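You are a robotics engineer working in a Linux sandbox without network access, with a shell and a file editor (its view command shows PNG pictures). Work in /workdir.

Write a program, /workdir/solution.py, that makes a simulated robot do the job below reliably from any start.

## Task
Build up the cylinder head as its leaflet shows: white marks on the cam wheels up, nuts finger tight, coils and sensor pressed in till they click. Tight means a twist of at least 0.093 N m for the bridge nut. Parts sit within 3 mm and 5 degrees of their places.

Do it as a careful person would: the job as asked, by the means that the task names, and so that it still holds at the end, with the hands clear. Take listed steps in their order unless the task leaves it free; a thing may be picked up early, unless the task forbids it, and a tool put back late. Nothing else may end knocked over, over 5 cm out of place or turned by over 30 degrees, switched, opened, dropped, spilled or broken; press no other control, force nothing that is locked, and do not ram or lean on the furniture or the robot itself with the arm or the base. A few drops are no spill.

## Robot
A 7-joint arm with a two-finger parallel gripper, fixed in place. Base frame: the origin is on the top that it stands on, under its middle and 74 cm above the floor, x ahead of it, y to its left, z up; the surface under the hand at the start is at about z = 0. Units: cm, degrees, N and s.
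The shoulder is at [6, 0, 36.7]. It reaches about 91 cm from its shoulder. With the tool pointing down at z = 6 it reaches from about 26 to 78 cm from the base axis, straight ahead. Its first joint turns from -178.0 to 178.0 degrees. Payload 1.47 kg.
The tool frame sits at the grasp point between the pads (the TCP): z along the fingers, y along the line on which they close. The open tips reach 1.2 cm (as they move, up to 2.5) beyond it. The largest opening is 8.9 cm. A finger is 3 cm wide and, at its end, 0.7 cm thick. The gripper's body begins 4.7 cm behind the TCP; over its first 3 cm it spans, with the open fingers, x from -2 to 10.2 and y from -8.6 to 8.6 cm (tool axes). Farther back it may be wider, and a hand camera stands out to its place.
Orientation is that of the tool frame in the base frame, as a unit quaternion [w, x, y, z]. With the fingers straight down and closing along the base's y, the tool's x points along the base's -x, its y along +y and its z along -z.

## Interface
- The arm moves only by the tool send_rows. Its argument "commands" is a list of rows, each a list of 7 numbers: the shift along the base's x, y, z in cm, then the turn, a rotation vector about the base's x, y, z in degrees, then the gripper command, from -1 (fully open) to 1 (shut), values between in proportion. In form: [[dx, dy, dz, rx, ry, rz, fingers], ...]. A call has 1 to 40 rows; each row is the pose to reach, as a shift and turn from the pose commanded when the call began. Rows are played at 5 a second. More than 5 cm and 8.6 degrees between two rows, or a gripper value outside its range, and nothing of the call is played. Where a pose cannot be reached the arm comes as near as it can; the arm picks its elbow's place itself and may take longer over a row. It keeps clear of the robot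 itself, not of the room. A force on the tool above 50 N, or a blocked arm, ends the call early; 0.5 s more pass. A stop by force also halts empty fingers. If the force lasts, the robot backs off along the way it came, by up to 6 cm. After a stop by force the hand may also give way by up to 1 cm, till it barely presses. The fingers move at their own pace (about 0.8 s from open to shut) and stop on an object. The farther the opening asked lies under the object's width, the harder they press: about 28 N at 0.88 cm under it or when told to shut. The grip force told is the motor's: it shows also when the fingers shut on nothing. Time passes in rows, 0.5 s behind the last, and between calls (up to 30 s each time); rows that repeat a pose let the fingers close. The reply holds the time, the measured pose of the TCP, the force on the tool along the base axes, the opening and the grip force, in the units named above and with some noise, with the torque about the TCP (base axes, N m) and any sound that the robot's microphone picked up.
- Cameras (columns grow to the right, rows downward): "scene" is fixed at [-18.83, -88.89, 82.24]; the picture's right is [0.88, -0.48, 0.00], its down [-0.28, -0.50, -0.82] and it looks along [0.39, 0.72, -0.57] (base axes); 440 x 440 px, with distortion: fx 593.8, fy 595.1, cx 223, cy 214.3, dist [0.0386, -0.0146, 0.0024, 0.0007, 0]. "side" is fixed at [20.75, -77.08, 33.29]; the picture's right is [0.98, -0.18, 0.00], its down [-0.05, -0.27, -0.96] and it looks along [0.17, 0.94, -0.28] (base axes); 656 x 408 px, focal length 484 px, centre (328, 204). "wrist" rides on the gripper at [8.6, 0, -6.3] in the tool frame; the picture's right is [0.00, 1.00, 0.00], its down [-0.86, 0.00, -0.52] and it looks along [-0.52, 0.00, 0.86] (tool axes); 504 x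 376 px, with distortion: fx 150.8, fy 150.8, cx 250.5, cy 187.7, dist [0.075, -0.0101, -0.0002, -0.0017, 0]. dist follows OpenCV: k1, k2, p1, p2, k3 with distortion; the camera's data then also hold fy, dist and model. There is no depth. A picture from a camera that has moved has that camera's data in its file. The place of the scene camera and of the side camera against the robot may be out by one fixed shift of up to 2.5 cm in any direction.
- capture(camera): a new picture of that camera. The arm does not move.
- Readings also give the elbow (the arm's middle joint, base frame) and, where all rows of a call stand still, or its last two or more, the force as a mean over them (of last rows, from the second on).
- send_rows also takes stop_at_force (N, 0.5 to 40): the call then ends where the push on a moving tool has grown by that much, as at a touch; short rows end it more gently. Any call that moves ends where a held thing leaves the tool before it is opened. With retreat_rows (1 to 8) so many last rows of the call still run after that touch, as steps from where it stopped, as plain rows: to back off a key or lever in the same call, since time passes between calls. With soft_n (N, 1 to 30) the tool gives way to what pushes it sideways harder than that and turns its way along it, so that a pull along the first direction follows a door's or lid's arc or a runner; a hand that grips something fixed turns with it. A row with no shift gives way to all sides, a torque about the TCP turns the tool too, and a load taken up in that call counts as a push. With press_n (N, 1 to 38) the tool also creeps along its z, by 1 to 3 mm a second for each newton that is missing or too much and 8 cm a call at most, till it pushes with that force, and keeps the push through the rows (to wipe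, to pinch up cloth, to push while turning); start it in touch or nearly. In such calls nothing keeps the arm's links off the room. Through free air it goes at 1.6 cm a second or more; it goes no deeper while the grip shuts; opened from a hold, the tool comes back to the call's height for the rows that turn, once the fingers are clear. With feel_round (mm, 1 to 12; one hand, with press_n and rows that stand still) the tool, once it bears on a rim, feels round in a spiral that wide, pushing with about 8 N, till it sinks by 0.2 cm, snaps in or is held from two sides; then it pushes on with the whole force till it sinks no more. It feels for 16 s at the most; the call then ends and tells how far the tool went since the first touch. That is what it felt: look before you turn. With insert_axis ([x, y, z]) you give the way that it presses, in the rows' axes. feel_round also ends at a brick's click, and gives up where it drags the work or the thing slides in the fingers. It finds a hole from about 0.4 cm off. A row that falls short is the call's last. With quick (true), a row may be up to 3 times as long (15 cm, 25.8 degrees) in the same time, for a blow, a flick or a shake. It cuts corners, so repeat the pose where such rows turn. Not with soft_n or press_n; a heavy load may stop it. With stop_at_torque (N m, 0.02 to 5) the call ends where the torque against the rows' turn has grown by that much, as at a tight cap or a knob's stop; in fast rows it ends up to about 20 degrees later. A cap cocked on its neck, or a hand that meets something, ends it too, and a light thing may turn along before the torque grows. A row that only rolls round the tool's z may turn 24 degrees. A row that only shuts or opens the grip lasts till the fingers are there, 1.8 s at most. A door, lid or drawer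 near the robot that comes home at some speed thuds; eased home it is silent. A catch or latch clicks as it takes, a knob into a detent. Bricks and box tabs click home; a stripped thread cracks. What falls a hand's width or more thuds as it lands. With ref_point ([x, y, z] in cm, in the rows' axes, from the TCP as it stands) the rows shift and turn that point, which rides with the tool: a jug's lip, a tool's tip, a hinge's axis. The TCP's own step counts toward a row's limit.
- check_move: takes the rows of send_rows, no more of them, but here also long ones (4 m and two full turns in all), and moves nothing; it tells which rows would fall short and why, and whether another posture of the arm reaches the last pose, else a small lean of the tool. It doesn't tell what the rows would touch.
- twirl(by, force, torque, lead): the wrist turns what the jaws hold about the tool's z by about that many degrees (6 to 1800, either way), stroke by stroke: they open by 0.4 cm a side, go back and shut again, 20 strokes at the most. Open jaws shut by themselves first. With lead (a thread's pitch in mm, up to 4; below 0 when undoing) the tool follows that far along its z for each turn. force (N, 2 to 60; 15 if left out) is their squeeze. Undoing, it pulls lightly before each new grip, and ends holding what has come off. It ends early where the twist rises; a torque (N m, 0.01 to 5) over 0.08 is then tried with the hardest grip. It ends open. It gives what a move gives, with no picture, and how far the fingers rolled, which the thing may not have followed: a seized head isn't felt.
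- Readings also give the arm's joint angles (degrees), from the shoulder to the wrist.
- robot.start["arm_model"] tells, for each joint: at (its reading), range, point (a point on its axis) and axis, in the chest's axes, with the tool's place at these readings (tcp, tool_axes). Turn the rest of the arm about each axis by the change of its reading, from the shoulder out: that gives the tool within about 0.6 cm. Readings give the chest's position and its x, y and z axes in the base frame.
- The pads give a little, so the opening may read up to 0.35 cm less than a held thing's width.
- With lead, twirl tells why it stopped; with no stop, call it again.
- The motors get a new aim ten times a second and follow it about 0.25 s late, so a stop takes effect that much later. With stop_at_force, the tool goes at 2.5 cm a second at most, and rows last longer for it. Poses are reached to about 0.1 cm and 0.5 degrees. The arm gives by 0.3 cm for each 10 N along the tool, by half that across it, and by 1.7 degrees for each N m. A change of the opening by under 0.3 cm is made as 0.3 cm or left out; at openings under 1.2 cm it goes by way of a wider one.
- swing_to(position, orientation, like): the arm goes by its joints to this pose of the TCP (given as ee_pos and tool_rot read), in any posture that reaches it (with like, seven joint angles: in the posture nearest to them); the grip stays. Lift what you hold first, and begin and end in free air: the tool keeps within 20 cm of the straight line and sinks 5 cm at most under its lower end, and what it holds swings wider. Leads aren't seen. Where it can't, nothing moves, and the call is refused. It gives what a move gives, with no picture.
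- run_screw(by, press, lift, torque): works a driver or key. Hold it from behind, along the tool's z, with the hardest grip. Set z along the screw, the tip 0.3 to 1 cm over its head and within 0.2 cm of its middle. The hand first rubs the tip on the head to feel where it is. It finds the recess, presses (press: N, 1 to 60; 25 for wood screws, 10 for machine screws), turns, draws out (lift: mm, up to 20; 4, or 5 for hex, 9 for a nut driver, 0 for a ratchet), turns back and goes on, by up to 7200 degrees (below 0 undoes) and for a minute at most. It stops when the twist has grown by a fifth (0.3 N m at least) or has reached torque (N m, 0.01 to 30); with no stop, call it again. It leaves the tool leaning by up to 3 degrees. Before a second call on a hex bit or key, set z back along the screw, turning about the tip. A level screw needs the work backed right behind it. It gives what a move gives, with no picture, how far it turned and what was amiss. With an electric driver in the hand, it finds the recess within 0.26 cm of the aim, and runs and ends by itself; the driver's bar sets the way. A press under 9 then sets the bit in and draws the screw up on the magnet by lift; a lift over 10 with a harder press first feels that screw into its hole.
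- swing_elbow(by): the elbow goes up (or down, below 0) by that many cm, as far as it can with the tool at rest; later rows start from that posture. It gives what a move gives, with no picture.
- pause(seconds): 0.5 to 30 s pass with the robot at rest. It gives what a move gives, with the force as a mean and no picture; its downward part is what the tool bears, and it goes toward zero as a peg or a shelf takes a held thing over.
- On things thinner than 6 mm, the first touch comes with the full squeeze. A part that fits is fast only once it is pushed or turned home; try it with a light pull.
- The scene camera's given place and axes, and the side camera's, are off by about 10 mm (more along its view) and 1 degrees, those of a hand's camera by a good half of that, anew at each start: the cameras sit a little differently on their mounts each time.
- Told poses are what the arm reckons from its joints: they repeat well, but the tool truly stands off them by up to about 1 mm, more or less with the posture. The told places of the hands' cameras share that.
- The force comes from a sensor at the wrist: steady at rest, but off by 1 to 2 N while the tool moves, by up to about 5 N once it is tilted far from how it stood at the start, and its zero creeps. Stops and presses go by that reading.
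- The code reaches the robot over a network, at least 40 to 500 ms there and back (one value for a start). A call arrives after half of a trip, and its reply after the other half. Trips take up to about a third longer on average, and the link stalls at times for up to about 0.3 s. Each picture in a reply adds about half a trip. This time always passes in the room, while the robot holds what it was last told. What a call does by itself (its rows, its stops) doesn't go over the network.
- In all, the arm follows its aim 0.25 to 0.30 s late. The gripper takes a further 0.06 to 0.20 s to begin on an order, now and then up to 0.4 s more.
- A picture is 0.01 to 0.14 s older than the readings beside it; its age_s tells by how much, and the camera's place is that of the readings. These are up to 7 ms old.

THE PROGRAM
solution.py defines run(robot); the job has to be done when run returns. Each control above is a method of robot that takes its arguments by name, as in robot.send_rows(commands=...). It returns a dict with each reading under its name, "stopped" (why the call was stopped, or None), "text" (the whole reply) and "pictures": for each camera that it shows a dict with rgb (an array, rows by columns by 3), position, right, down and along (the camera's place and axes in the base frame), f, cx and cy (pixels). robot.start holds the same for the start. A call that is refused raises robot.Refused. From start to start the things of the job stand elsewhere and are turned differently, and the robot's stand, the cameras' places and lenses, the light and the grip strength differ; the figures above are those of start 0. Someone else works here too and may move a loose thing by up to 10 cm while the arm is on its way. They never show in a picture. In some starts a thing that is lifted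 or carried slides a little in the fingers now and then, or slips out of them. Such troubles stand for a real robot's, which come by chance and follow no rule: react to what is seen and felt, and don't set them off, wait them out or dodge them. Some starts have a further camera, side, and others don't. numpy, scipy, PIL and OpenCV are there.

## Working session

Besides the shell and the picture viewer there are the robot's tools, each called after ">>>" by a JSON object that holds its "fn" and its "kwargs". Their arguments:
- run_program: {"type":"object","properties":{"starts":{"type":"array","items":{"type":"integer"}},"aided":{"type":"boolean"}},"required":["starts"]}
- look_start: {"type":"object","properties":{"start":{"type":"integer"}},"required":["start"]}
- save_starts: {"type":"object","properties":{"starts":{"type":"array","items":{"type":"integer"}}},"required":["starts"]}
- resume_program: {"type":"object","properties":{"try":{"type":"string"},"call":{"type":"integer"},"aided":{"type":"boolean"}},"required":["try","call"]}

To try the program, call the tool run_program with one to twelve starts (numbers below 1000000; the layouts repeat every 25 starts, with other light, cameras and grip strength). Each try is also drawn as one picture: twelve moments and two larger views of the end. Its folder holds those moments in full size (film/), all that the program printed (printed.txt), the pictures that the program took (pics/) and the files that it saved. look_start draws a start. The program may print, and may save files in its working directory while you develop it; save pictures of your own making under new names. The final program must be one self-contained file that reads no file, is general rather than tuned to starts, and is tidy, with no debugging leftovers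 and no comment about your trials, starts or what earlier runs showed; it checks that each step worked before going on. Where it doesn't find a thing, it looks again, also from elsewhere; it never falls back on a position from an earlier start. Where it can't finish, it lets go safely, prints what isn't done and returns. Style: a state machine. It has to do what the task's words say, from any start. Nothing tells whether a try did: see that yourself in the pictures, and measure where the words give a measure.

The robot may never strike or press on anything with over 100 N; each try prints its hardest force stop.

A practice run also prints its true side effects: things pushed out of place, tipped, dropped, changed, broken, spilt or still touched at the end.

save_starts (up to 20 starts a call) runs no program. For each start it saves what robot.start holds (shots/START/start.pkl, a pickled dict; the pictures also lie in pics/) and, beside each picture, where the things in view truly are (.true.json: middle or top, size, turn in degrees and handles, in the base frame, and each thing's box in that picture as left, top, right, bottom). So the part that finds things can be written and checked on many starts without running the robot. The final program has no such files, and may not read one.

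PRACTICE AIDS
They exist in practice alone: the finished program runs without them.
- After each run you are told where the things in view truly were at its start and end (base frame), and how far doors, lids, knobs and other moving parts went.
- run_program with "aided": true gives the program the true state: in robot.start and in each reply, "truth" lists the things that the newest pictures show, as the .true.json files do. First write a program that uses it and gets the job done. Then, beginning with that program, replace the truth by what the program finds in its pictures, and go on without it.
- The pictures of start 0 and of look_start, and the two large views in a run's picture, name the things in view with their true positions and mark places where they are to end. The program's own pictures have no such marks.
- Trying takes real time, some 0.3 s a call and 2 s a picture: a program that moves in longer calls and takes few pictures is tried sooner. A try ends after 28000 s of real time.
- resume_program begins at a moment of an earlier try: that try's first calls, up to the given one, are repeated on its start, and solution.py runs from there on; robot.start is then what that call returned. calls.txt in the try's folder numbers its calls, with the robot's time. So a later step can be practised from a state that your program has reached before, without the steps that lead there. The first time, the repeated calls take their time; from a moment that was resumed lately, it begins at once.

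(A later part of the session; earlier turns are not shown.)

```bash
cd /workdir; cat src/64_plans.py src/65_viewpoints.py dev/log.py
```

```text
# ---------------------------------------------------------------------------------------------------------
# Deciding how a part gets to its seat
# ---------------------------------------------------------------------------------------------------------

EASY_COST, STAGING_COST = 3.0, 1.5
PUSHING_LEANS = (20.0, 35.0, 50.0, 65.0, 75.0)


@dataclass
class Stage:
    """A way to put a part down: it is let go at `pose`, `height` above the bench, and settles in `rest`."""
    rest: Rest
    pose: np.ndarray
    height: float


@dataclass
class Transfer:
    """Picks a part up at one place and takes it to another: its seat or, to be gripped anew, a spot on the bench."""
    thing: Thing
    grip: Grip
    start: Place
    end: Place
    cost: float
    stage: Stage = None


@dataclass
class Push:
    """Sets the shut finger tips behind a point of a part, or on its top, and moves them on by `stroke`."""
    thing: Thing
    contact: np.ndarray
    visit: Visit
    stroke: np.ndarray
    by_top: bool


def source_place(scene, thing, *ignored):
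    lift = max(thing.rest.enclosed - thing.pose[2, 3], 0.0) + (2.2 if thing.kind in CAMS else 0.8)
    return Place(thing.kind, thing.pose, scene.obstacles(thing, *ignored), lift)


def seat_place(scene, seat, thing):
    return Place(seat.kind, moved(scene.head.pose @ seat.pose, seat.release * Z), scene.obstacles(thing),
                 seat.entry - seat.release + 1.0, seat.kind is NUT)


@lru_cache(maxsize=None)
def stages_of(kind):
    """The ways to put a part down, the ones that leave it most nearly upright first.

    Where the fingers would touch the bench first, it is let go just above it, or on an edge from which it tips
    onto its face.
    """
    stages, tips = [], {BRIDGE: (35.0, -35.0), NUT: (35.0,)}.get(kind, ())
    for rest in sorted([kind.rests[0], *kind.upsets], key=lambda rest: -round(rest.pose[2, 2], 2)):
        for height, roll in itertools.product((0.0, 0.5, 1.0), (0.0, *tips)):
            pose = turn(X, roll) @ rest.pose
            foot = kind.solids[0].at(pose)
            stages.append(Stage(rest, moved(pose, (height + (foot.extent[2] - foot.pose[2, 3]) * bool(roll)) * Z), height))
    return stages


def free_spots(scene, thing, count):
    """Spots of the bench in easy reach with room for the thing and the hand, the best first."""
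    spots, near = scene.area.spots(2.5), (thing.middle + scene.head.middle) / 2 * [1, 1, 0]
    radius = length(spots - SHOULDER * X)
    spots, radius = spots[(radius > 27) & (radius < 64)], radius[(radius > 27) & (radius < 64)]
    solids = scene.obstacles(thing) + STAND
    low = np.minimum(clearance(spots[:, None] + Z, 0.0, solids, 20), scene.area.depth(spots) - 3)
    high = clearance(spots[:, None] + 10 * Z, 0.0, solids, 20)
    scores = 0.5 * np.minimum(low - thing.kind.size, 6) + 0.2 * high - length(spots - near) / 25 - np.abs(radius - 44) / 10
    return spots[low > 3.5][apart(spots[low > 3.5], scores[low > 3.5], 9.0, count)]


def staging_frames(scene, thing, stage, spot):
    """Frames on the bench, turned every way, that put the stage at the spot with room round the part."""
    kind = thing.kind
    yaws = np.arange(0.0, 360, 360 if kind.is_round and abs(stage.pose[2, 2]) > 0.99 else 45)
    frames = moved(turn(Z, heading(spot - SHOULDER) + yaws) @ shift(*-apply(stage.pose, kind.middle)[:2]), spot)
    room = ball_room(frames @ stage.pose, kind.balls, scene.obstacles(thing) + STAND)
    return frames[(room > 1.0) & (scene.area.depth(apply(frames @ stage.pose, kind.balls[:, :3])).min(-1) > 3)]


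def usable(kind, pose, grips):
    """The grips with which the hand keeps above the bench at that pose of the part."""
    place = Place(kind, pose, [])
    return [grip for grip in grips if len(place.choices(grip))]


def onward_cost(scene, thing, pose, seat, limit):
    """What it costs to take a part on from a pose: to its seat, or else to a stage that leaves it more upright."""
    kind, obstacles = thing.kind, scene.obstacles(thing)
    start, grips = Place(kind, pose, obstacles), usable(kind, pose, grips_of(kind))
    cost = best_grip(start, seat, [grip for grip in grips if grip.fits], limit)[1]
    for stage in stages_of(kind):
        if np.isinf(cost) and stage.rest.pose[2, 2] > pose[2, 2] + 0.1:
            suited = usable(kind, stage.pose, grips)
            for frame in staging_frames(scene, thing, stage, apply(pose, kind.middle) * [1, 1, 0])[::2] if suited else ():
                cost = min(cost, best_grip(start, Place(kind, frame @ stage.pose, obstacles), suited, min(cost, limit))[1])
            cost += STAGING_COST
    return cost


def staged_transfer(scene, thing, start, grips, seat):
    """The best transfer, with one of the grips, to a place from which the part can be taken on to its seat (if any)."""
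    kind, obstacles, spots = thing.kind, scene.obstacles(thing), free_spots(scene, thing, 4)
    grips = usable(kind, start.pose, grips) if start else grips
    for stage in stages_of(kind):
        suited = usable(kind, stage.pose, grips)
        for spot in spots if suited else ():
            best, limit = None, np.inf
            for frame in staging_frames(scene, thing, stage, spot):
                place = Place(kind, frame @ stage.pose, obstacles)
                grip, cost = best_grip(start or place, place, suited, limit)
                if grip and seat:
                    cost = max(cost, onward_cost(scene, thing, frame @ stage.rest.pose, seat, limit))
                if cost < limit:
                    best, limit = Transfer(thing, grip, start, place, cost + STAGING_COST + 2 * stage.height, stage), cost
                if cost < EASY_COST:
                    break
            if best:
                return best
    return None


def tool_turns(leans=(20.0, 35.0, 50.0)):
    """The tool pointing down, turned every way, upright and leaning."""
    lean, toward, roll = product(leans, np.arange(0.0, 360.0, 30.0), [0.0, 90.0, 180.0, 270.0])
    return np.r_[SPINS, turn(Z, toward) @ turn(Y, lean) @ turn(Z, roll)] @ POINTING_DOWN


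def touches(scene, thing, points, stroke, turns):
    """Visits that bring the shut tips to one of the points by a thing, with room for a stroke from there.

    The first points are the better ones.
    """
    place = Place(thing.kind, thing.pose, scene.obstacles(thing))
    corners = apply(turns, lattice(BOTH * PAD_HALF_WIDTH, BOTH * 0.7, tip_reach(0.0)))
    lowest = corners[..., 2:] < corners[..., 2:].min(1, keepdims=True) + 0.01
    tools = moved(turns, points[:, None] - (corners * lowest).sum(1) / lowest.sum(1)).reshape(-1, 4, 4)
    costs, room = np.repeat(0.1 * np.arange(len(points)), len(turns)), np.full(len(tools), 1.0)
    for share in spread(0, 1, 1.5 / length(stroke)):
        free = room > 0
        room[free] = np.minimum(room[free], hand_room(moved(tools[free], share * stroke), 0.0, place.obstacles) - 0.15)
    room[room > 0] *= hand_room(tools[room > 0], 0.0, place.own + [BENCH]) > 0.1
    for visit in place.visits(tools, 0.0, room, 12, costs):
        track = follow(visit.joints, along([visit.tool, moved(visit.tool, stroke)], 2.0))
        if track is not None and arm_room(track, place.obstacles + [BENCH]).min() > 0:
            yield visit


def wheel_visits(scene, cam, opening):
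    """Visits that put the open fingers round a fitted camshaft's wheel, best with the camera on its outer side."""
    place = Place(cam.kind, cam.pose, scene.obstacles(cam))
    tools = cam.pose @ np.array([grip.tool for grip in WHEEL_RIM.grips()])
    room = np.minimum(*(hand_room(tools, gap, place.obstacles) for gap in (opening, WHEEL_RIM.width)))
    return place.visits(tools, opening, room, 10, 1.0 * (tools[:, :3, 0] @ cam.pose[:3, 0] > 0))


def pushed(thing, contacts, offsets):
    """The poses that a thing goes through, sliding and turning, while a point of it is pushed along the bench."""
    track, steps = [np.tile(thing.pose, (len(contacts), 1, 1))], offsets / 8
    for done in range(8):
        points = contacts + done * steps
        levers = np.cross(Z, points - apply(track[-1], thing.kind.middle))
        angles = np.sum(levers * steps, -1) / (length(levers) ** 2 + (0.55 * thing.kind.size) ** 2)
        track.append(moved(circled(track[-1], points, -np.degrees(angles)), steps))
    return np.array(track)


def ease_of_gripping(thing, poses, obstacles):
    """For poses that a thing could be slid to: how much room its grips would have, and how well the arm reaches there."""
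    place, grips = Place(thing.kind, thing.pose, []), grips_of(thing.kind)
    tools = inverse(thing.pose) @ np.concatenate([place.choices(grip) @ grip.tool for grip in grips])
    tools = np.random.default_rng(0).permutation(tools)[:40]
    room = hand_room(poses[:, None] @ tools, grips[0].width + NARROW, obstacles).clip(-4, 2)
    radius = length((apply(poses, thing.kind.middle) - SHOULDER)[:, :2])
    return room.max(1) + room.mean(1) - np.maximum(26 - radius, 0) / 5 - np.maximum(radius - 66, 0) / 2


def pushes(scene, thing):
    """Ways to push the thing to where it is easier to grip, the best first.

    The finger tips go behind it. Where they have no room for that, they draw it a short way by its top.
    """
    obstacles, centres, radii = scene.obstacles(thing), apply(thing.pose, thing.kind.balls[:, :3]), thing.kind.balls[:, 3]
    ball, angle, mode = product(apart(centres, length(centres - thing.middle), 2.5, 8), np.arange(0.0, 360, 22.5), range(3))
    ways, by_top = turn(Z, angle)[:, :3, 0], mode == 2
    normals, offsets = np.where(by_top[:, None], Z, -ways), np.where(mode[:, None], 3.0, 6.0) * ways
    contacts = centres[ball] + radii[ball, None] * normals
    track = pushed(thing, contacts, offsets)
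    swept = ball_room(track, thing.kind.balls, obstacles + STAND)
    allowed = np.flatnonzero((clearance((contacts + normals)[:, None], 0.0, thing.solids) > 0.7)
                             & (swept.min(0) > np.minimum(swept[0], 0.3) - 0.3)
                             & (scene.area.depth(apply(track[-1], thing.kind.middle)) > thing.kind.size + 2))
    ease = ease_of_gripping(thing, np.r_[[thing.pose], track[-1, allowed]], obstacles)
    gains = (ease[1:] - ease[0]) * np.where(by_top[allowed], 0.4, 1.0)
    rise, back = product([-0.65, 0.0, 0.5], [0.6, 1.2, 2.0])
    for k in allowed[np.argsort(-gains)[:np.sum(gains > 0.15)]]:
        points, stroke = contacts[k] + np.outer(rise * radii[ball[k]], Z) - np.outer(back, ways[k]), offsets[k] + ways[k]
        if by_top[k]:
            points, stroke = contacts[k] + np.array([0.3 * Z - 0.25 * ways[k]]), offsets[k] - 0.6 * Z
        for visit in itertools.islice(touches(scene, thing, points, stroke, tool_turns(PUSHING_LEANS)), 1):
            yield Push(thing, contacts[k], visit, stroke, by_top[k])


def push_for(scene, thing):
    """The best push that has not been tried yet, or None."""
    def is_new(push):
        return all(length(push.contact - old.contact) > 1.0 or angle_between(push.stroke, old.stroke) > 30 for old in scene.pushes)

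    return None if thing.rest.enclosed else next(filter(is_new, pushes(scene, thing)), None)


def clearing_step(scene):
    """A step toward getting a part out of a place where the fitted camshafts would keep the hand from it, or None."""
    cams = [solid for seat in SEATS if seat.kind in CAMS for solid in placed(seat.kind.solids, scene.head.pose @ seat.pose)]
    for thing in scene.loose:
        if thing.kind in SECTIONS and length(thing.middle - scene.head.middle) < 30:
            start, grips = source_place(scene, thing), grips_of(thing.kind)
            if not any(map(Place(thing.kind, thing.pose, start.obstacles + cams, start.lift).way, grips)):
                if step := staged_transfer(scene, thing, start, grips, None) or push_for(scene, thing):
                    return step
    return None


def plan_for(scene, seat, regripping):
    """The next step toward filling the seat: a Transfer, a Push, or None.

    Once `regripping` has begun, any way straight to the seat is taken, however awkward.
    """
    grips, end = grips_of(seat.kind), seat_place(scene, seat, None)
    fitting = [grip for grip in grips if grip.fits]
    parts = sorted(scene.parts(seat.kind), key=lambda thing: abs(length(thing.middle - SHOULDER * X) - 42))
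    starts, best = {thing: source_place(scene, thing) for thing in parts}, None
    for thing, start in starts.items():
        grip, cost = best_grip(start, end, fitting, best.cost if best else np.inf)
        best = Transfer(thing, grip, start, end, cost) if grip else best
        if cost < EASY_COST:
            return best
    for thing, start in starts.items():
        if not best or best.cost > EASY_COST + STAGING_COST and not regripping:
            detour = staged_transfer(scene, thing, start, grips, end)
            best = detour if detour and (not best or detour.cost < best.cost) else best
        if best:
            return best
    for thing in parts:
        for other in scene.loose:
            if (not best and other is not thing and other.kind in SECTIONS
                    and ball_room(thing.pose, thing.kind.balls, other.solids) < 5
                    and any(map(source_place(scene, thing, other).way, grips))):
                best = staged_transfer(scene, other, source_place(scene, other), grips_of(other.kind), None)
    return best or next(filter(None, (push_for(scene, thing) for thing in parts)), None)


# ---------------------------------------------------------------------------------------------------------
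# Choosing where to look from
# ---------------------------------------------------------------------------------------------------------

def viewpoints(places, yaws, obstacles):
    """Postures that have room, with the tool pointing down over the places and turned by each of the yaws."""
    tools = moved(turn(Z, np.asarray(yaws, float)) @ POINTING_DOWN, places[:, None]).reshape(-1, 4, 4)
    tools = tools[hand_room(tools, FULL_GAP, obstacles) > SWING_MARGIN]
    if not len(tools):
        return np.zeros((0, 7))
    joints, costs = best_postures(tools, obstacles, tries=2)
    return joints[(costs < 1.5) & (arm_room(joints, obstacles) > 1.0)]


def sight(camera, points, blockers):
    """How well a camera at that pose would show the points: 1 from 30 cm straight above, 0 if not at all."""
    local, rays = apply(inverse(camera), points), points - camera[:3, 3]
    framed = (np.abs(local[:, 0]) < 1.3 * local[:, 2]) & (local[:, 1] > -local[:, 2]) & (local[:, 1] < 0.2 * local[:, 2])
    quality = framed * np.minimum(30 / length(rays), 1.3) ** 2 * np.sqrt(np.clip(-unit(rays)[:, 2], 0, 1))
    quality[framed] *= ~hidden(camera[:3, 3], points[framed], blockers)
    return quality


def covering_postures(choices, points, blockers, views, most):
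    """Picks the postures from which the points show best, as far as the views so far leave something to see."""
    sights = np.array([sight(tool_pose(joints) @ CAMERA_MOUNT, points, blockers) for joints in choices])
    unseen = np.exp(-sum((sight(view.pose, points, blockers) for view in views), np.zeros(len(points))))
    chosen = []
    while len(chosen) < min(most, len(choices)):
        gains = (1 - np.exp(-sights)) @ unseen ** 2
        gains[chosen] = 0
        if gains.max() <= 0:
            break
        chosen.append(int(np.argmax(gains)))
        unseen = unseen * np.exp(-sights[chosen[-1]])
    return choices[chosen]


def close_viewpoints(scene, thing, focus, direction, nearest):
    """Visits that show a point of a thing from that direction, the nearest first."""
    place, turns = Place(thing.kind, thing.pose, scene.obstacles()), tool_turns()
    seen = -direction @ (turns @ CAMERA_MOUNT)[:, :3, :3]
    turns = turns[(np.abs(seen[:, 0]) < 0.8 * seen[:, 2]) & (seen[:, 1] > -0.75 * seen[:, 2]) & (seen[:, 1] < 0.3 * seen[:, 2])]
    for distance in nearest + np.array([0.0, 2, 5, 9]):
        eye = focus + distance * direction
        if len(turns) and not hidden(eye, focus[None] + 0.3 * direction, scene.obstacles(thing) + STAND)[0]:
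            tools = moved(turns, eye - (turns @ CAMERA_MOUNT)[:, :3, 3])
            yield from place.visits(tools, FULL_GAP, hand_room(tools, FULL_GAP, place.obstacles + [BENCH]) - 1.0, 3)


def tour(start, stops):
    """The postures in an order that keeps the swings short."""
    left, order = list(stops), [start]
    while left:
        order.append(left.pop(int(np.argmin(joint_distance(np.array(left), order[-1])))))
    return order[1:]


import pickle, time, os, copy
def fmt(a):
    if isinstance(a,np.ndarray): return '['+' '.join(f'{x:.2f}' if abs(x)<20 else f'{x:.1f}' for x in a.ravel())+']'
    return f'{a:.2f}' if isinstance(a,(float,np.floating)) else str(a)
import builtins, resource
def log(*a):
    with open('log.txt','a') as f: builtins.print(*map(fmt,a),file=f)
def print(*a): log('!',*a); builtins.print(*a,flush=True)
def log_tail(job): return ' '.join(l for l in job.arm.robot.last['text'].split('\n') if 'rolled' in l)[:150]
def log_truth(job,thing):
    T=[t for t in job.arm.robot.truth if thing.kind.name.split()[-1] in t['name'] and 'board' not in t['name'] and 'rack' not in t['name'] and 'tray' not in t['name'] and not (thing.kind is BRIDGE and 'nut' in t['name']) and not('camshaft' in t['name'] and thing.kind.name!=t['name'])]
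    if not T: return ''
    mid=thing.middle if thing.kind is not HEAD else apply(thing.pose,[1.7,0,6.25])
    t=min(T,key=lambda t:length(t['centre']-mid)); return 'T'+fmt(t['centre']-mid)+f"t{t.get('tilt')}"
def log_tilt(thing):
    T=[t for t in Counting.me.truth if t['name']==thing.kind.name]; return f"tilt{T[0].get('tilt')}" if T else ''
def log_views(job,tag,views): pickle.dump(snapshot(job,views=[pack(v) for v in views],seat=SEATS.index(job.seat),truth=job.arm.robot.truth),open(f'{tag}{job.arm.robot.n}.pkl','wb'))
def log_examined(job,thing,seen,views):
    log('  examined',seen.kind.name,len(views),'tilt',angle_between(seen.pose[:3,2],Z),'score',seen.score,seen.middle,log_truth(job,seen))
    pickle.dump(snapshot(job,views=[pack(v) for v in views],far=[pack(v) for v in job.quest.views[:8]],kind=thing.kind.name,pose=thing.pose,seen=seen.pose),open(f'exam{job.arm.robot.n}.pkl','wb'))
class Counting:
    def __init__(s,robot): Counting.me=s; s.r=robot; s.n=0; s.t=0; s.pics=0; s.Refused=robot.Refused; s.start=robot.start; s.last=robot.start; s.truth=[]; s.truths={}
    def __getattr__(s,name):
        def f(**kw):
            try: r=getattr(s.r,name)(**kw)
            except s.Refused as e: log('    refused',name,str(e)[:170]); raise
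            s.n+=1; s.t=r.get('time_s',s.t)
            if 'ee_pos' in r: s.last=r
            if name=='capture' and r.get('truth'):
                s.truth=r['truth']; s.truth=s.truth['things'] if isinstance(s.truth,dict) and 'things' in s.truth else s.truth
                with open('truth.pkl','ab') as g: pickle.dump((s.n,s.truth),g)
            if 'heard' in r.get('text',''): log('   ',[l for l in r['text'].split('\n') if 'heard' in l],name,s.n)
            if re.search('left the|limit|block',r.get('stopped') or '') or r.get('stopped') and not kw.get('stop_at_force') and not kw.get('feel_round') and name!='twirl': log('    stopped',name,s.n,r['stopped'][:150],np.array(r.get('ee_pos')),r.get('finger_gap'))
            if name=='check_move' and r.get('would fall short'): log('    check_move:',r['text'][:260].replace('\n',' '))
            return r
        return f
def pack(v): return dict(rgb=v.rgb,told=v.told,focal=v.focal,centre=v.centre,lens=v.lens,gap=v.gap)
_init=View.__init__
def _view(s,picture,camera,gap): _init(s,picture,camera,gap); s.gap=gap
View.__init__=_view
def things_of(sc): 
    f=lambda t:(t.kind.name,t.pose,t.score,(t.rest.pose,t.rest.slack,t.rest.enclosed) if t.rest else 0)
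    return dict(head=f(sc.head),leaflet=f(sc.leaflet),loose=[f(t) for t in sc.loose],fitted={SEATS.index(s):f(t) for s,t in sc.fitted.items()},area=sc.area.hull.points[sc.area.hull.vertices])
def snapshot(job,**more):
    c=job.arm.camera; return dict(scene=things_of(job.scene),mount=c.mount,correction=c.correction,gains=c.gains,opening=job.arm.opening,**more)
def log_state(job,state):
    r=job.arm.robot; log(f'{state.name} #{r.n} t{r.t:.0f} cpu{time.process_time():.0f} m{resource.getrusage(0).ru_maxrss//1024}')
    if state is State.CHOOSE: pickle.dump(snapshot(job,quest=job.quest and (job.quest.kind.name,job.quest.spot,job.quest.rounds)),open(f'state{r.n}.pkl','wb'))
def log_scene(job,views):
    sc=job.scene; log('  scene',len(views),' '.join(f"{k.name[:3]}:{min([t.score for t in sc.parts(k)]+[1]):.2f}"+(f'(-{sc.missing(k)})' if sc.missing(k) else '') for k in STOCK))
    pickle.dump(snapshot(job,views=[pack(v) for v in views]),open(f'views{job.arm.robot.n}.pkl','wb'))
def log_plan(job):
    p=job.plan; lean=lambda T:round(angle_between(T[:3,2],-Z))
    if isinstance(p,Push): log('  plan push',p.thing.kind.name,p.thing.middle,p.contact,p.stroke,lean(p.visit.tool),p.visit.tool[2,3],'top'*int(p.by_top)); return
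    log('  plan',SEATS.index(job.seat),p.thing.kind.name,p.thing.middle,f'STAGE t{angle_between(p.stage.pose[:3,2],Z):.0f} h{p.stage.height}' if p.stage else '',p.cost,'w',p.grip.width,'lean',lean(p.start.way(p.grip).tool),lean(p.end.way(p.grip).tool))
def log_hand(job,view,tag):
    kind=job.plan.thing.kind; frame=view.tool@shift(z=1.5); out=[]; prior=view.tool@inverse(job.grip.tool)
    out=[fit_edges(Thing(kind,prior),[view],[0.05,0.05,0,0,0,0],frame)]
    if tag=='now':
        p=seen_in_fingers(Thing(kind,prior),view).pose
        if not np.allclose(p,prior): out+=['SLID',apply(p,kind.middle)-apply(prior,kind.middle),turn_between(prior,p)]
    log('  hand',tag,job.arm.robot.n,*out,job.arm.gap,log_truth(job,Thing(kind,prior)))
    pickle.dump(snapshot(job,kind=kind.name,grip=job.grip.tool,width=job.grip.width,gap=job.arm.gap),open(f'hand{job.arm.robot.n}.pkl','wb'))
ALL={k.name:k for k in (HEAD,LEAFLET,*STOCK)}
def restore(D):
    f=lambda n,p,sc,r:Thing(ALL[n],p,ALL[n].rests[r] if isinstance(r,int) else Rest(*r),sc); S=D['scene']; area=Area(S['area']); area.inset=1.0
    sc=Scene(f(*S['head']),f(*S['leaflet']),area); sc.loose=[f(*t) for t in S['loose']]; sc.fitted={SEATS[k]:f(*t) for k,t in S['fitted'].items()}
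    return sc,Camera(D['mount'],D['correction'],D['gains'])
RESUME=None
def run(robot):
    robot=Counting(robot)
    if RESUME is None: return guarded(Job(robot),State.SURVEY)
    D=pickle.load(open(RESUME,'rb')); robot.n=int(RESUME.split('state')[-1][:-4])
    robot.start=dict(robot.r.pause(seconds=.5)); robot.start['pictures']=robot.r.capture(camera='wrist')['pictures']; robot.n+=2
    job=Job(robot); job.scene,job.arm.camera=restore(D); job.arm.opening=D['opening']; q=D.get('quest'); job.quest=Quest(ALL[q[0]],q[1]) if q else None
    guarded(job,State.CHOOSE)
def guarded(job,state):
    try: job.run(state)
    except Exception:
        import traceback; log(traceback.format_exc()); raise
```

```bash
cd /workdir; cat src/30_things.py src/50_fit.py
```

```text
# ---------------------------------------------------------------------------------------------------------
# The things on the bench
# ---------------------------------------------------------------------------------------------------------

Colour = Enum("Colour", "BENCH PINE GREY DULL DARK WHITE RED BLUE GREEN ORANGE")


@dataclass
class Mark:
    """Points, in a thing's frame, that show a colour in every picture or, if not `present`, never do.

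    `share` is the part of them that can be seen at a time.
    """
    colour: Colour
    points: np.ndarray
    present: bool = True
    share: float = 1.0


@dataclass(eq=False)
class Rest:
    """A way to stand or lie, how far height, roll and pitch may differ from it, and how high a holder encloses it."""
    pose: np.ndarray
    slack: tuple = (0.0, 0.0, 0.0)
    enclosed: float = 0.0


@dataclass(eq=False)
class Kind:
    """What a thing is like. `outlines` are the edges that show in pictures, `grain` the size of its marks.

    The first of its `rests` is the way that it is put down on the bench; `upsets` are further ways that it may
    lie in after a fall. `flanks` are edges that only show then, and `detail` holds those that tell the ways apart.
    """
    name: str
    solids: list
    outlines: list
    marks: list
    grain: float
    rests: tuple = (Rest(np.eye(4)),)
    upsets: tuple = ()
    flanks: tuple = ()
    detail: "Kind" = None

    @cached_property
    def balls(self):
        return balls_of(self.solids)

    @cached_property
    def middle(self):
        ends = np.array([solid.pose[:3, 3] + side * solid.extent for solid in self.solids for side in BOTH])
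        return (ends.min(0) + ends.max(0)) / 2

    @cached_property
    def size(self):
        """How far it reaches from its middle."""
        return np.max(length(self.balls[:, :3] - self.middle) + self.balls[:, 3])

    @cached_property
    def is_round(self):
        return all(solid.round and length(solid.pose[:2, 3]) < 1e-6 for solid in self.solids)


@dataclass(eq=False)
class Thing:
    kind: Kind
    pose: np.ndarray
    rest: Rest = None
    score: float = 0.0
    examined: bool = False

    @property
    def solids(self):
        return placed(self.kind.solids, self.pose)

    @property
    def middle(self):
        return apply(self.pose, self.kind.middle)


BOTH = np.array([-1.0, 1.0])


def frame_points(x, y, z, step):
    """Points on a level rectangle round the z axis."""
    return np.r_[lattice(spread(-x, x, step), BOTH * y, z), lattice(BOTH * x, spread(-y, y, step)[1:-1], z)]


def lying(height, pitch=0.0):
    """The pose of a round part whose z axis lies along the bench, its origin at that height."""
    return shift(0, 0, height) @ turn(Y, 90.0 - pitch)


def flipped(height):
    """The pose of a part of that height that is turned upside down."""
    return shift(0, 0, height) @ turn(X, 180.0)


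# The head's frame: origin on the bench under the deck's middle, x toward the sensor's boss, y toward "EX".
BORES = lattice([-6.1, -2.3, 2.3, 6.1], BOTH * 4.2, 7.0)
WELLS = lattice(BOTH * 4.2, 0, 7.0)
STUDS = lattice(BOTH * 9.6, BOTH * 6.63, 12.5)
BOSS = np.array([12.9, 0.0, 8.2])


def head_kind():
    deck = box((-10.55, 10.55), (-7.85, 7.85), (0, 7))
    walls = [box(BOTH + end * 9.57, ys, (7, 9.6)) for end in BOTH for ys in ((-7.75, -5.43), (-3, 3), (5.43, 7.75))]
    saddles = [box(BOTH + end * 9.57, (-7, 7), (7, 8.4)) for end in BOTH]
    studs = [cylinder(0.37, (9.6, z), x, y) for x, y, z in STUDS]
    boss = cylinder(1.6, (4.5, BOSS[2]), BOSS[0])
    flanks = [box((-11, 11), (-7.85, 7.85), (0, 6.6)), box((-7.5, 7.5), (-9.6, 9.6), (1.5, 5.5))]
    holes = ([circle(1.43, z, x, y) for x, y, z in BORES] + [circle(1.05, z, x, y) for x, y, z in WELLS]
             + [circle(radius, 7, 0, y) for y in BOTH * 6.45 for radius in (1.07, 0.6)]
             + [circle(radius, BOSS[2], BOSS[0]) for radius in (1.6, 0.93)])
    marks = [Mark(Colour.GREY, np.r_[lattice(0, 0, 4), frame_points(9.3, 6.5, 4, 5)]),
             Mark(Colour.GREY, np.r_[frame_points(12.5, 10.5, 7, 6), frame_points(6, 4, 12, 6)], False),
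             Mark(Colour.GREY, np.r_[frame_points(9.6, 7, 6.5, 4), lattice(BOTH * 9.6, [-6.6, 0, 6.6], 9)]),
             Mark(Colour.GREY, lattice([12.3, 13.5], BOTH * 0.6, 7.5))]
    return Kind("cylinder head", [deck, *walls, *saddles, *studs, boss, *flanks], walls + studs + holes, marks, 1.5)


def leaflet_kind():
    """Its frame: origin at the middle of its foot, x toward the reader."""
    lean = shift(z=0.6) @ turn(Y, -30.0)
    sheet = box((0, 0), BOTH * 21.05, (0, 30.05)).at(lean)
    marks = [Mark(Colour.WHITE, apply(lean, lattice(0, [0, -18, -9, 9, 18], [2, 14, 27]))),
             Mark(Colour.BENCH, np.r_[lattice(2.5, spread(-20, 20, 5)), lattice([-2, -6], BOTH * 24)]),
             Mark(Colour.WHITE, apply(lean, lattice(0, spread(-19.5, 19.5, 5), 1.2)))]
    solids = [box((-2, 0), BOTH * 21.05, (0, 30.05)).at(lean), box((-20, 0), BOTH * 21, (0, 0.6)),
              box((-20, -5), BOTH * 21, (0, 9)), box((-20, -10.5), BOTH * 21, (9, 18))]
    return Kind("leaflet", solids, [sheet], marks, 2.0)


def slab_kind(name, x, y, z):
    slab = box((-x, x), (-y, y), (0, z))
    marks = [Mark(Colour.PINE, np.r_[lattice(0, 0, z / 2), frame_points(x - 0.9, y - 0.9, z - 0.3, 4)]),
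             Mark(Colour.PINE, lattice(spread(-x, x, 4), BOTH * (y + 1.5), z), False),
             Mark(Colour.PINE, lattice(BOTH * (x + 1.5), spread(-y, y, 3), z), False)]
    return Kind(name, [slab], [slab], marks, 1.2)


def rack_kind():
    spine = box((-9.5, 9.5), (-2.05, 2.05), (0, 0.8))
    bars = [box(BOTH * 0.8 + end * 9.57, ys, (0, z)) for end in BOTH
            for ys, z in (((-7, 7), 2.7), ((-7, -5.9), 4), ((-3.3, 3.3), 4), ((5.9, 7), 4))]
    outlines = [spine] + [box(BOTH * 0.8 + end * 9.57, (-7, 7), (0, 4)) for end in BOTH]
    marks = [Mark(Colour.PINE, lattice([0, -6, -3, 3, 6], [0, -1.2, 1.2], 0.6)),
             Mark(Colour.PINE, lattice(BOTH * 9.57, [-6.4, -2.2, 0, 2.2, 6.4], 3.2)),
             Mark(Colour.PINE, np.r_[lattice(spread(-6, 6, 3), BOTH * 3.5, 0.8), frame_points(12, 9, 3, 6)], False)]
    return Kind("camshaft rack", [spine, *bars], outlines, marks, 1.0)


def tappet_kind():
    body = cylinder(1.4, (0, 2.6))
    marks = [Mark(Colour.GREY, np.r_[lattice(0, 0, 2.6), ring(0.95, 2.6, 6)]), Mark(Colour.GREY, ring(2.1, 2.6), False)]
    rests, upsets = [Rest(shift()), Rest(shift(z=1.0), enclosed=1.5)], [Rest(lying(1.4)), Rest(flipped(2.6))]
    rims = [circle(1.39, 2.67), circle(1.15, 2.67), circle(1.36, 0.05), circle(1.17, 0)]
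    return Kind("tappet", [body], rims, marks, 0.5, rests, upsets, [cylinder(1.4, (0.1, 2.5))])


def camshaft_kind(name, colour):
    """Its frame: x along the shaft from the wheel to the tail, z toward the white mark."""
    lobes = [-4.0, -0.25, 4.4, 8.25]
    faces = (-12.05, -11.05)
    wheel, bolt, white_mark = rod(3.1, faces), rod(0.85, (-12.7, -12)), box((-12.17, -10.93), BOTH * 0.34, (1.9, 3.33))
    holes = [rod(0.42, (x, x), 0, -1.93).at(turn(X, angle)) for x in faces for angle in np.arange(0.0, 360, 72)]
    detail = Kind("cam wheel", [rod(2.95, faces), white_mark, bolt], [white_mark, *holes],
                  [Mark(Colour.GREY, lattice([-12.15, -10.95], 0, [2.3, 2.7, 3.1]), share=0.6)], 0.4)
    shaft = ([rod(1.6, BOTH * 0.15 + x) for x in (-8.9, -6.1)] + [rod(1.5, BOTH * 0.65 + x) for x in lobes]
             + [rod(1.18, (-8.9, -6.1)), rod(1.18, (10.55, 12.7)), rod(1.02, (-11.1, 10.6))])
    noses = [rod(0.85, BOTH * 0.65 + x, 1.35 * side) for x, side in zip(lobes, (1, 1, -1, -1))]
    marks = [Mark(colour, apply(shift(-11.55) @ turn(Y, 90.0), np.roll(ring(2.3, 0, 10), -2, 0))),
             Mark(Colour.GREY, lattice(spread(-8, 12, 2))),
             Mark(Colour.GREY, np.r_[lattice([-2.1, 2.1, 6.3, 11], BOTH * 2.2), lattice(14.2, [-1, 0, 1])], False)]
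    rests = [Rest(shift(z=2.3) @ turn(Y, 4.5), (0.3, 10, 2)), Rest(shift(z=4.0), (0.3, 10, 2)),
             Rest(shift(z=4.2) @ turn(Y, -5.0), (1.5, 10, 7))]
    upsets = [Rest(rests[0].pose @ turn(X, roll), (0.4, 15, 3)) for roll in np.arange(30.0, 360, 30)]
    return Kind(name, [wheel, *shaft, *noses], [wheel, white_mark, *shaft, *noses], marks, 0.8, rests, upsets, detail=detail)


def bridge_kind():
    parts = [box((-5.55, 5.55), (-0.98, 0.98), (0, 2.15))] + [cylinder(1.03, (0, 2.15), end * 6.63) for end in BOTH]
    holes = [circle(0.43, 2.15, end * 6.63) for end in BOTH]
    marks = [Mark(Colour.GREY, lattice([0, -1.8, 1.8, -3.6, 3.6, -5.4, 5.4], 0, 1.8)),
             Mark(Colour.GREY, lattice(spread(-6, 6, 3), BOTH * 2.2, 2.1), False),
             Mark(Colour.GREY, lattice(BOTH * 7.1, BOTH * 0.4, 1.9)),
             Mark(Colour.GREY, lattice(BOTH * 8.8, [-1, 0, 1], 2.1), False)]
    chord = box(BOTH * 0.3, (0, 0), (1.18, 1.18))
    arches = [chord.at(shift(x, y) @ turn(Y, angle)) for x, y, angle in zip(*product(BOTH * 4.2, BOTH * 0.98, spread(-68, 68, 28)))]
    upsets = [Rest(shift(z=0.98) @ turn(X, 90.0)), Rest(flipped(2.15))]
    return Kind("bridge", parts, parts + holes, marks, 0.8, upsets=upsets, detail=Kind("arches", parts, arches, [], 0.6))


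def nut_kind():
    parts = [cylinder(0.83, (0, 0.25)), cylinder(0.69, (0.25, 1.35))]
    marks = [Mark(Colour.DARK, np.r_[lattice(0, 0, 0.65), ring(0.35, 0.65, 4)]), Mark(Colour.DARK, ring(1.6, 0.9), False),
             Mark(Colour.GREY, ring(1.8, 0.9), False)]
    upsets = [Rest(lying(0.82, -7.0), (0.05, 0, 4)), Rest(flipped(1.35))]
    return Kind("nut", parts, [*parts, circle(0.4, 1.35), circle(0.4, 0)], marks, 0.4, upsets=upsets)


def coil_kind():
    """Its frame, like the sensor's: origin at the tip, z along the body."""
    parts = [cylinder(1.0, (0, 2.6)), cylinder(1.0, (2.6, 9.75)), cylinder(1.43, (9.75, 12.45)), cylinder(0.8, (12.45, 13.6)),
             cylinder(1.5, (10.1, 10.78))]
    marks = [Mark(Colour.DULL, lattice(0, 0, [11.7, 0.7, 1.3, 1.9]), share=0.8),
             Mark(Colour.ORANGE, ring(1.45, 10.45, 12), share=0.25),
             Mark(Colour.GREY, lattice(0, 0, [*spread(3.5, 9, 1.2), 11.7, 12.9]), share=0.55),
             Mark(Colour.GREY, lattice(0, BOTH * 2.1, [1, 4, 7]), False)]
    rests = [Rest(lying(0.95, 3.3), (0.5, 0, 6)), Rest(shift()), Rest(shift(z=1.0), (0.6, 1, 1), 3.6)]
    return Kind("coil", parts, parts, marks, 0.7, rests)


def sensor_kind():
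    parts = [cylinder(0.8, (0, 2.4)), cylinder(1.3, (2.4, 4.3)), cylinder(0.8, (4.3, 5.5)), cylinder(0.85, (1.53, 1.88))]
    marks = [Mark(Colour.GREEN, np.r_[lattice(0, 0, [3.4, 4.8]), ring(0.7, 3.4, 4)]), Mark(Colour.GREY, lattice(0, 0, [0.4, 0.8])),
             Mark(Colour.GREEN, np.r_[lattice(0, 0, [0.3, 6.6]), lattice(0, BOTH * 2.1, 3.4)], False)]
    rests = [Rest(lying(1.3), (0.2, 0, 8)), Rest(lying(2.6), (0.5, 0, 12)), Rest(shift()), Rest(shift(z=1.2), (0.3, 1, 1), 3.6)]
    return Kind("sensor", parts, parts, marks, 0.5, rests)


HEAD, LEAFLET, RACK = head_kind(), leaflet_kind(), rack_kind()
TRAY, BOARD = slab_kind("tappet tray", 12.0, 5.8, 1.5), slab_kind("coil board", 10.5, 3.4, 3.6)
INLET_CAM, EXHAUST_CAM = camshaft_kind("inlet camshaft", Colour.BLUE), camshaft_kind("exhaust camshaft", Colour.RED)
CAMS = INLET_CAM, EXHAUST_CAM
TAPPET, BRIDGE, NUT, COIL, SENSOR = tappet_kind(), bridge_kind(), nut_kind(), coil_kind(), sensor_kind()

# How many there are of each loose thing, in the order of looking for them, and the score from which a find counts.
STOCK = {TRAY: (1, 0.5), BOARD: (1, 0.5), RACK: (1, 0.45), INLET_CAM: (1, 0.45), EXHAUST_CAM: (1, 0.45), SENSOR: (1, 0.47),
         COIL: (2, 0.5), BRIDGE: (2, 0.62), TAPPET: (8, 0.52), NUT: (4, 0.66)}


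@dataclass(eq=False)
class Seat:
    """A part's place in the head's frame.

    The part can first touch the head `entry` above that pose, and is let go when it is at most `release` above it.
    """
    kind: Kind
    pose: np.ndarray
    entry: float
    release: float = 0.0

    @property
    def clicks(self):
        return self.kind in (COIL, SENSOR)


SEATS = ([Seat(TAPPET, shift(x, y, 5.4), 1.6, 0.6) for x, y, _ in BORES]
         + [Seat(INLET_CAM, shift(-2.07, -4.2, 9.6), 1.8), Seat(EXHAUST_CAM, shift(-2.07, 4.2, 9.6), 1.8)]
         + [Seat(BRIDGE, shift(x, 0, 9.6) @ turn(Z, 90.0), 2.9) for x in BOTH * 9.6]
         + [Seat(NUT, shift(x, y, 11.7), 0.8, 0.8) for x, y, _ in STUDS[[0, 3, 1, 2]]]
         + [Seat(COIL, shift(x, y, 2.7), 4.3, 0.3) for x, y, _ in WELLS] + [Seat(SENSOR, shift(BOSS[0], 0, 5.8), 2.4, 0.5)])


# ---------------------------------------------------------------------------------------------------------
# Measuring a thing's pose by its edges
# ---------------------------------------------------------------------------------------------------------

EDGE_STEP = 0.5
CLEAR_EDGE = 0.07


def nudge(values):
    """The pose that shifts by the first three values and turns by the last three."""
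    return moved(turn(values[..., 3:]), values[..., :3])


def edges_in_sight(view, thing, blockers):
    """Points on those of the thing's edges that the view shows, and the edges' directions, in the thing's frame."""
    kind, eye = thing.kind, apply(inverse(thing.pose), view.eye)
    outlines = [*kind.outlines, *kind.flanks] if abs(thing.pose[2, 2]) < 0.8 else kind.outlines
    points, ways = (np.concatenate(both) for both in zip(*[solid.edges(eye, 0.55 * kind.grain) for solid in outlines]))
    shown = np.flatnonzero(view.sees(apply(thing.pose, points), blockers))
    shown = shown[~hidden(eye, points[shown], [solid.grown(-0.02) for solid in kind.solids])]
    return points[shown], ways[shown]


def edge_profiles(view, pose, points, ways, frame, span):
    """For each edge point: the picture's contrast across that edge, to `span` pixels either way, and the
    pixels by which the point moves across it for nudges of the thing (in `frame`) and of the camera."""
    points, ways, axes = apply(pose, points), ways @ pose[:3, :3].T, view.pose[:3, :3]
    local = view.local(points)
    pixels = view.pixels(local)
    slope = np.stack([(view.pixels(local + 0.01 * axis) - pixels) / 0.01 for axis in np.eye(3)], -1)
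    along = unit(np.einsum("nij,nj->ni", slope, ways @ axes))
    across = along[:, ::-1] * [1, -1]
    offsets = np.arange(-span - EDGE_STEP, span + 1.5 * EDGE_STEP, EDGE_STEP)
    spots = (pixels[:, None, None] + offsets[:, None, None] * across[:, None, None]
             + np.array([-1.0, 0, 1])[:, None] * along[:, None, None])
    colours = sample(view.rgb, spots).mean(2)
    contrast = length(colours[:, 2:] - colours[:, :-2]) / (colours[:, 1:-1].mean((1, 2))[:, None] + 40) / np.sqrt(3)
    pull = np.einsum("ni,nij->nj", across, slope)
    push = pull @ axes.T @ frame[:3, :3]
    levers = apply(inverse(frame), points)
    return contrast, np.c_[push, np.radians(np.cross(levers, push)), -pull, -np.radians(np.cross(local, pull))]


def best_nudge(contrast, motion, span):
    """The nudge, in units of its reach, that lays most edge points on contrast: a search that narrows down."""
    strength = contrast ** 2 / (contrast ** 2 + CLEAR_EDGE ** 2)
    strength = (strength - strength.mean(1, keepdims=True)).astype(np.float32)
    random = np.random.default_rng(0)
    best = np.zeros((1, motion.shape[1]))
    for width, blur in ((0.55, 2.0), (0.25, 1.5), (0.12, 1.0), (0.05, 0.7), (0.02, 0.7)):
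        tries = np.r_[best, np.clip(best[random.integers(len(best), size=400)]
                                    + width * random.normal(size=(400, motion.shape[1])), -1.2, 1.2)]
        columns = np.clip(np.rint((tries @ motion.T + span) / EDGE_STEP), 0, strength.shape[1] - 1).astype(int)
        scores = cv2.GaussianBlur(strength, (9, 1), blur)[np.arange(len(strength)), columns].mean(1)
        best = tries[np.argsort(0.01 * np.sum(tries ** 2, 1) - scores)[:8]]
    return best[0]


def nearest_edges(contrast, span):
    """For each profile, the offset in pixels of the clear edge nearest its middle, and how clear that is (0 to 1)."""
    before, middle, after = contrast[:, :-2], contrast[:, 1:-1], contrast[:, 2:]
    offsets = np.arange(1, contrast.shape[1] - 1) * EDGE_STEP - span
    offsets = offsets + EDGE_STEP * 0.5 * (after - before) / np.maximum(2 * middle - before - after, 1e-6)
    strength = np.where((middle >= before) & (middle > after), middle ** 2 / (middle ** 2 + CLEAR_EDGE ** 2), 0)
    chosen = np.arange(len(contrast)), np.argmax(strength / (1 + (offsets / 1.2) ** 2), 1)
    return np.clip(offsets[chosen], -span, span), strength[chosen]


def fit_edges(thing, views, reach, frame=None, blockers=(), camera_reach=np.zeros(6)):
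    """Moves the thing, and the camera's correction, until the thing's edges lie on those in the views.

    `reach` tells how far the thing may be off along and about the axes of `frame` (by default the base axes at
    its middle). Returns the share of its edges that are then found, or None if too little of it is in sight.
    """
    frame = shift(*thing.middle) if frame is None else frame
    reach, camera = np.r_[reach, camera_reach].astype(float), views[0].camera
    free, done = reach > 0, np.zeros(12)
    for turn_number, span in enumerate((10, 2.5, 2.5, 2.5, 2.5)):
        if turn_number < 2:
            seen = [(view, edges_in_sight(view, thing, blockers)) for view in views]
            if sum(len(points) for _, (points, _) in seen) < 12:
                return None
        profiles = [edge_profiles(view, thing.pose, *edges, frame, span) for view, edges in seen if len(edges[0])]
        contrast, motion = (np.concatenate(both) for both in zip(*profiles))
        motion, step = (motion * reach)[:, free], np.zeros(12)
        offsets, strength = nearest_edges(contrast, span)
        if span == 10 and free.any():
            thinned = slice(None, None, len(contrast) // 600 + 1)
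            step[free] = best_nudge(contrast[thinned], motion[thinned], span)
        elif free.any():
            for _ in range(4):
                weights = strength / (1 + ((offsets - motion @ step[free]) / 0.5) ** 2) / 0.6 ** 2
                step[free] = np.linalg.solve(motion.T * weights @ motion + np.eye(free.sum()),
                                             motion.T * weights @ offsets - done[free])
        done += step
        thing.pose = frame @ nudge((step * reach)[:6]) @ inverse(frame) @ thing.pose
        camera.correction = camera.correction @ nudge((step * reach)[6:])
    return float(np.mean(strength * (np.abs(offsets - motion @ step[free]) < 0.9)))


def pad_frame(tool):
    """A frame between the pads: y along the line on which they close, z as nearly straight down as they let a part slide."""
    return tool @ shift(z=1.5) @ turn(Y, np.degrees(np.arctan2(-tool[2, 0], -tool[2, 2])))


def pose_as_gripped(thing, view, blockers):
    """A part's pose once the fingers have shut on it, which may have pushed it aside."""
    sway = 0.0 if thing.kind.size < 2.5 else 1.5
    fit_edges(thing, [view], [0.08, 0.25, 0, sway, 0, sway], pad_frame(view.tool), blockers)
    return thing.pose


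def seen_in_fingers(thing, view):
    """A held part, scored by its edges. It counts as having slid only where that explains the view clearly better."""
    kind, frame, slid = thing.kind, pad_frame(view.tool), Thing(thing.kind, thing.pose)
    steady = fit_edges(Thing(kind, thing.pose), [view], [0.05, 0.05, 0, 0, 0, 0], frame) or 0.0
    edges = fit_edges(slid, [view], [0.2, 0.08, 0.9, 1.0, min(1.5 * kind.size, 10), 0.5], frame) or 0.0
    if kind in CAMS:
        edges = fit_edges(slid, [view], [0.2, 0.3, 0.3, 8, 2, 1], slid.pose) or 0.0
    return replace(slid, score=edges) if edges > max(1.3 * steady + 0.05, 0.35) else replace(thing, score=steady)
```

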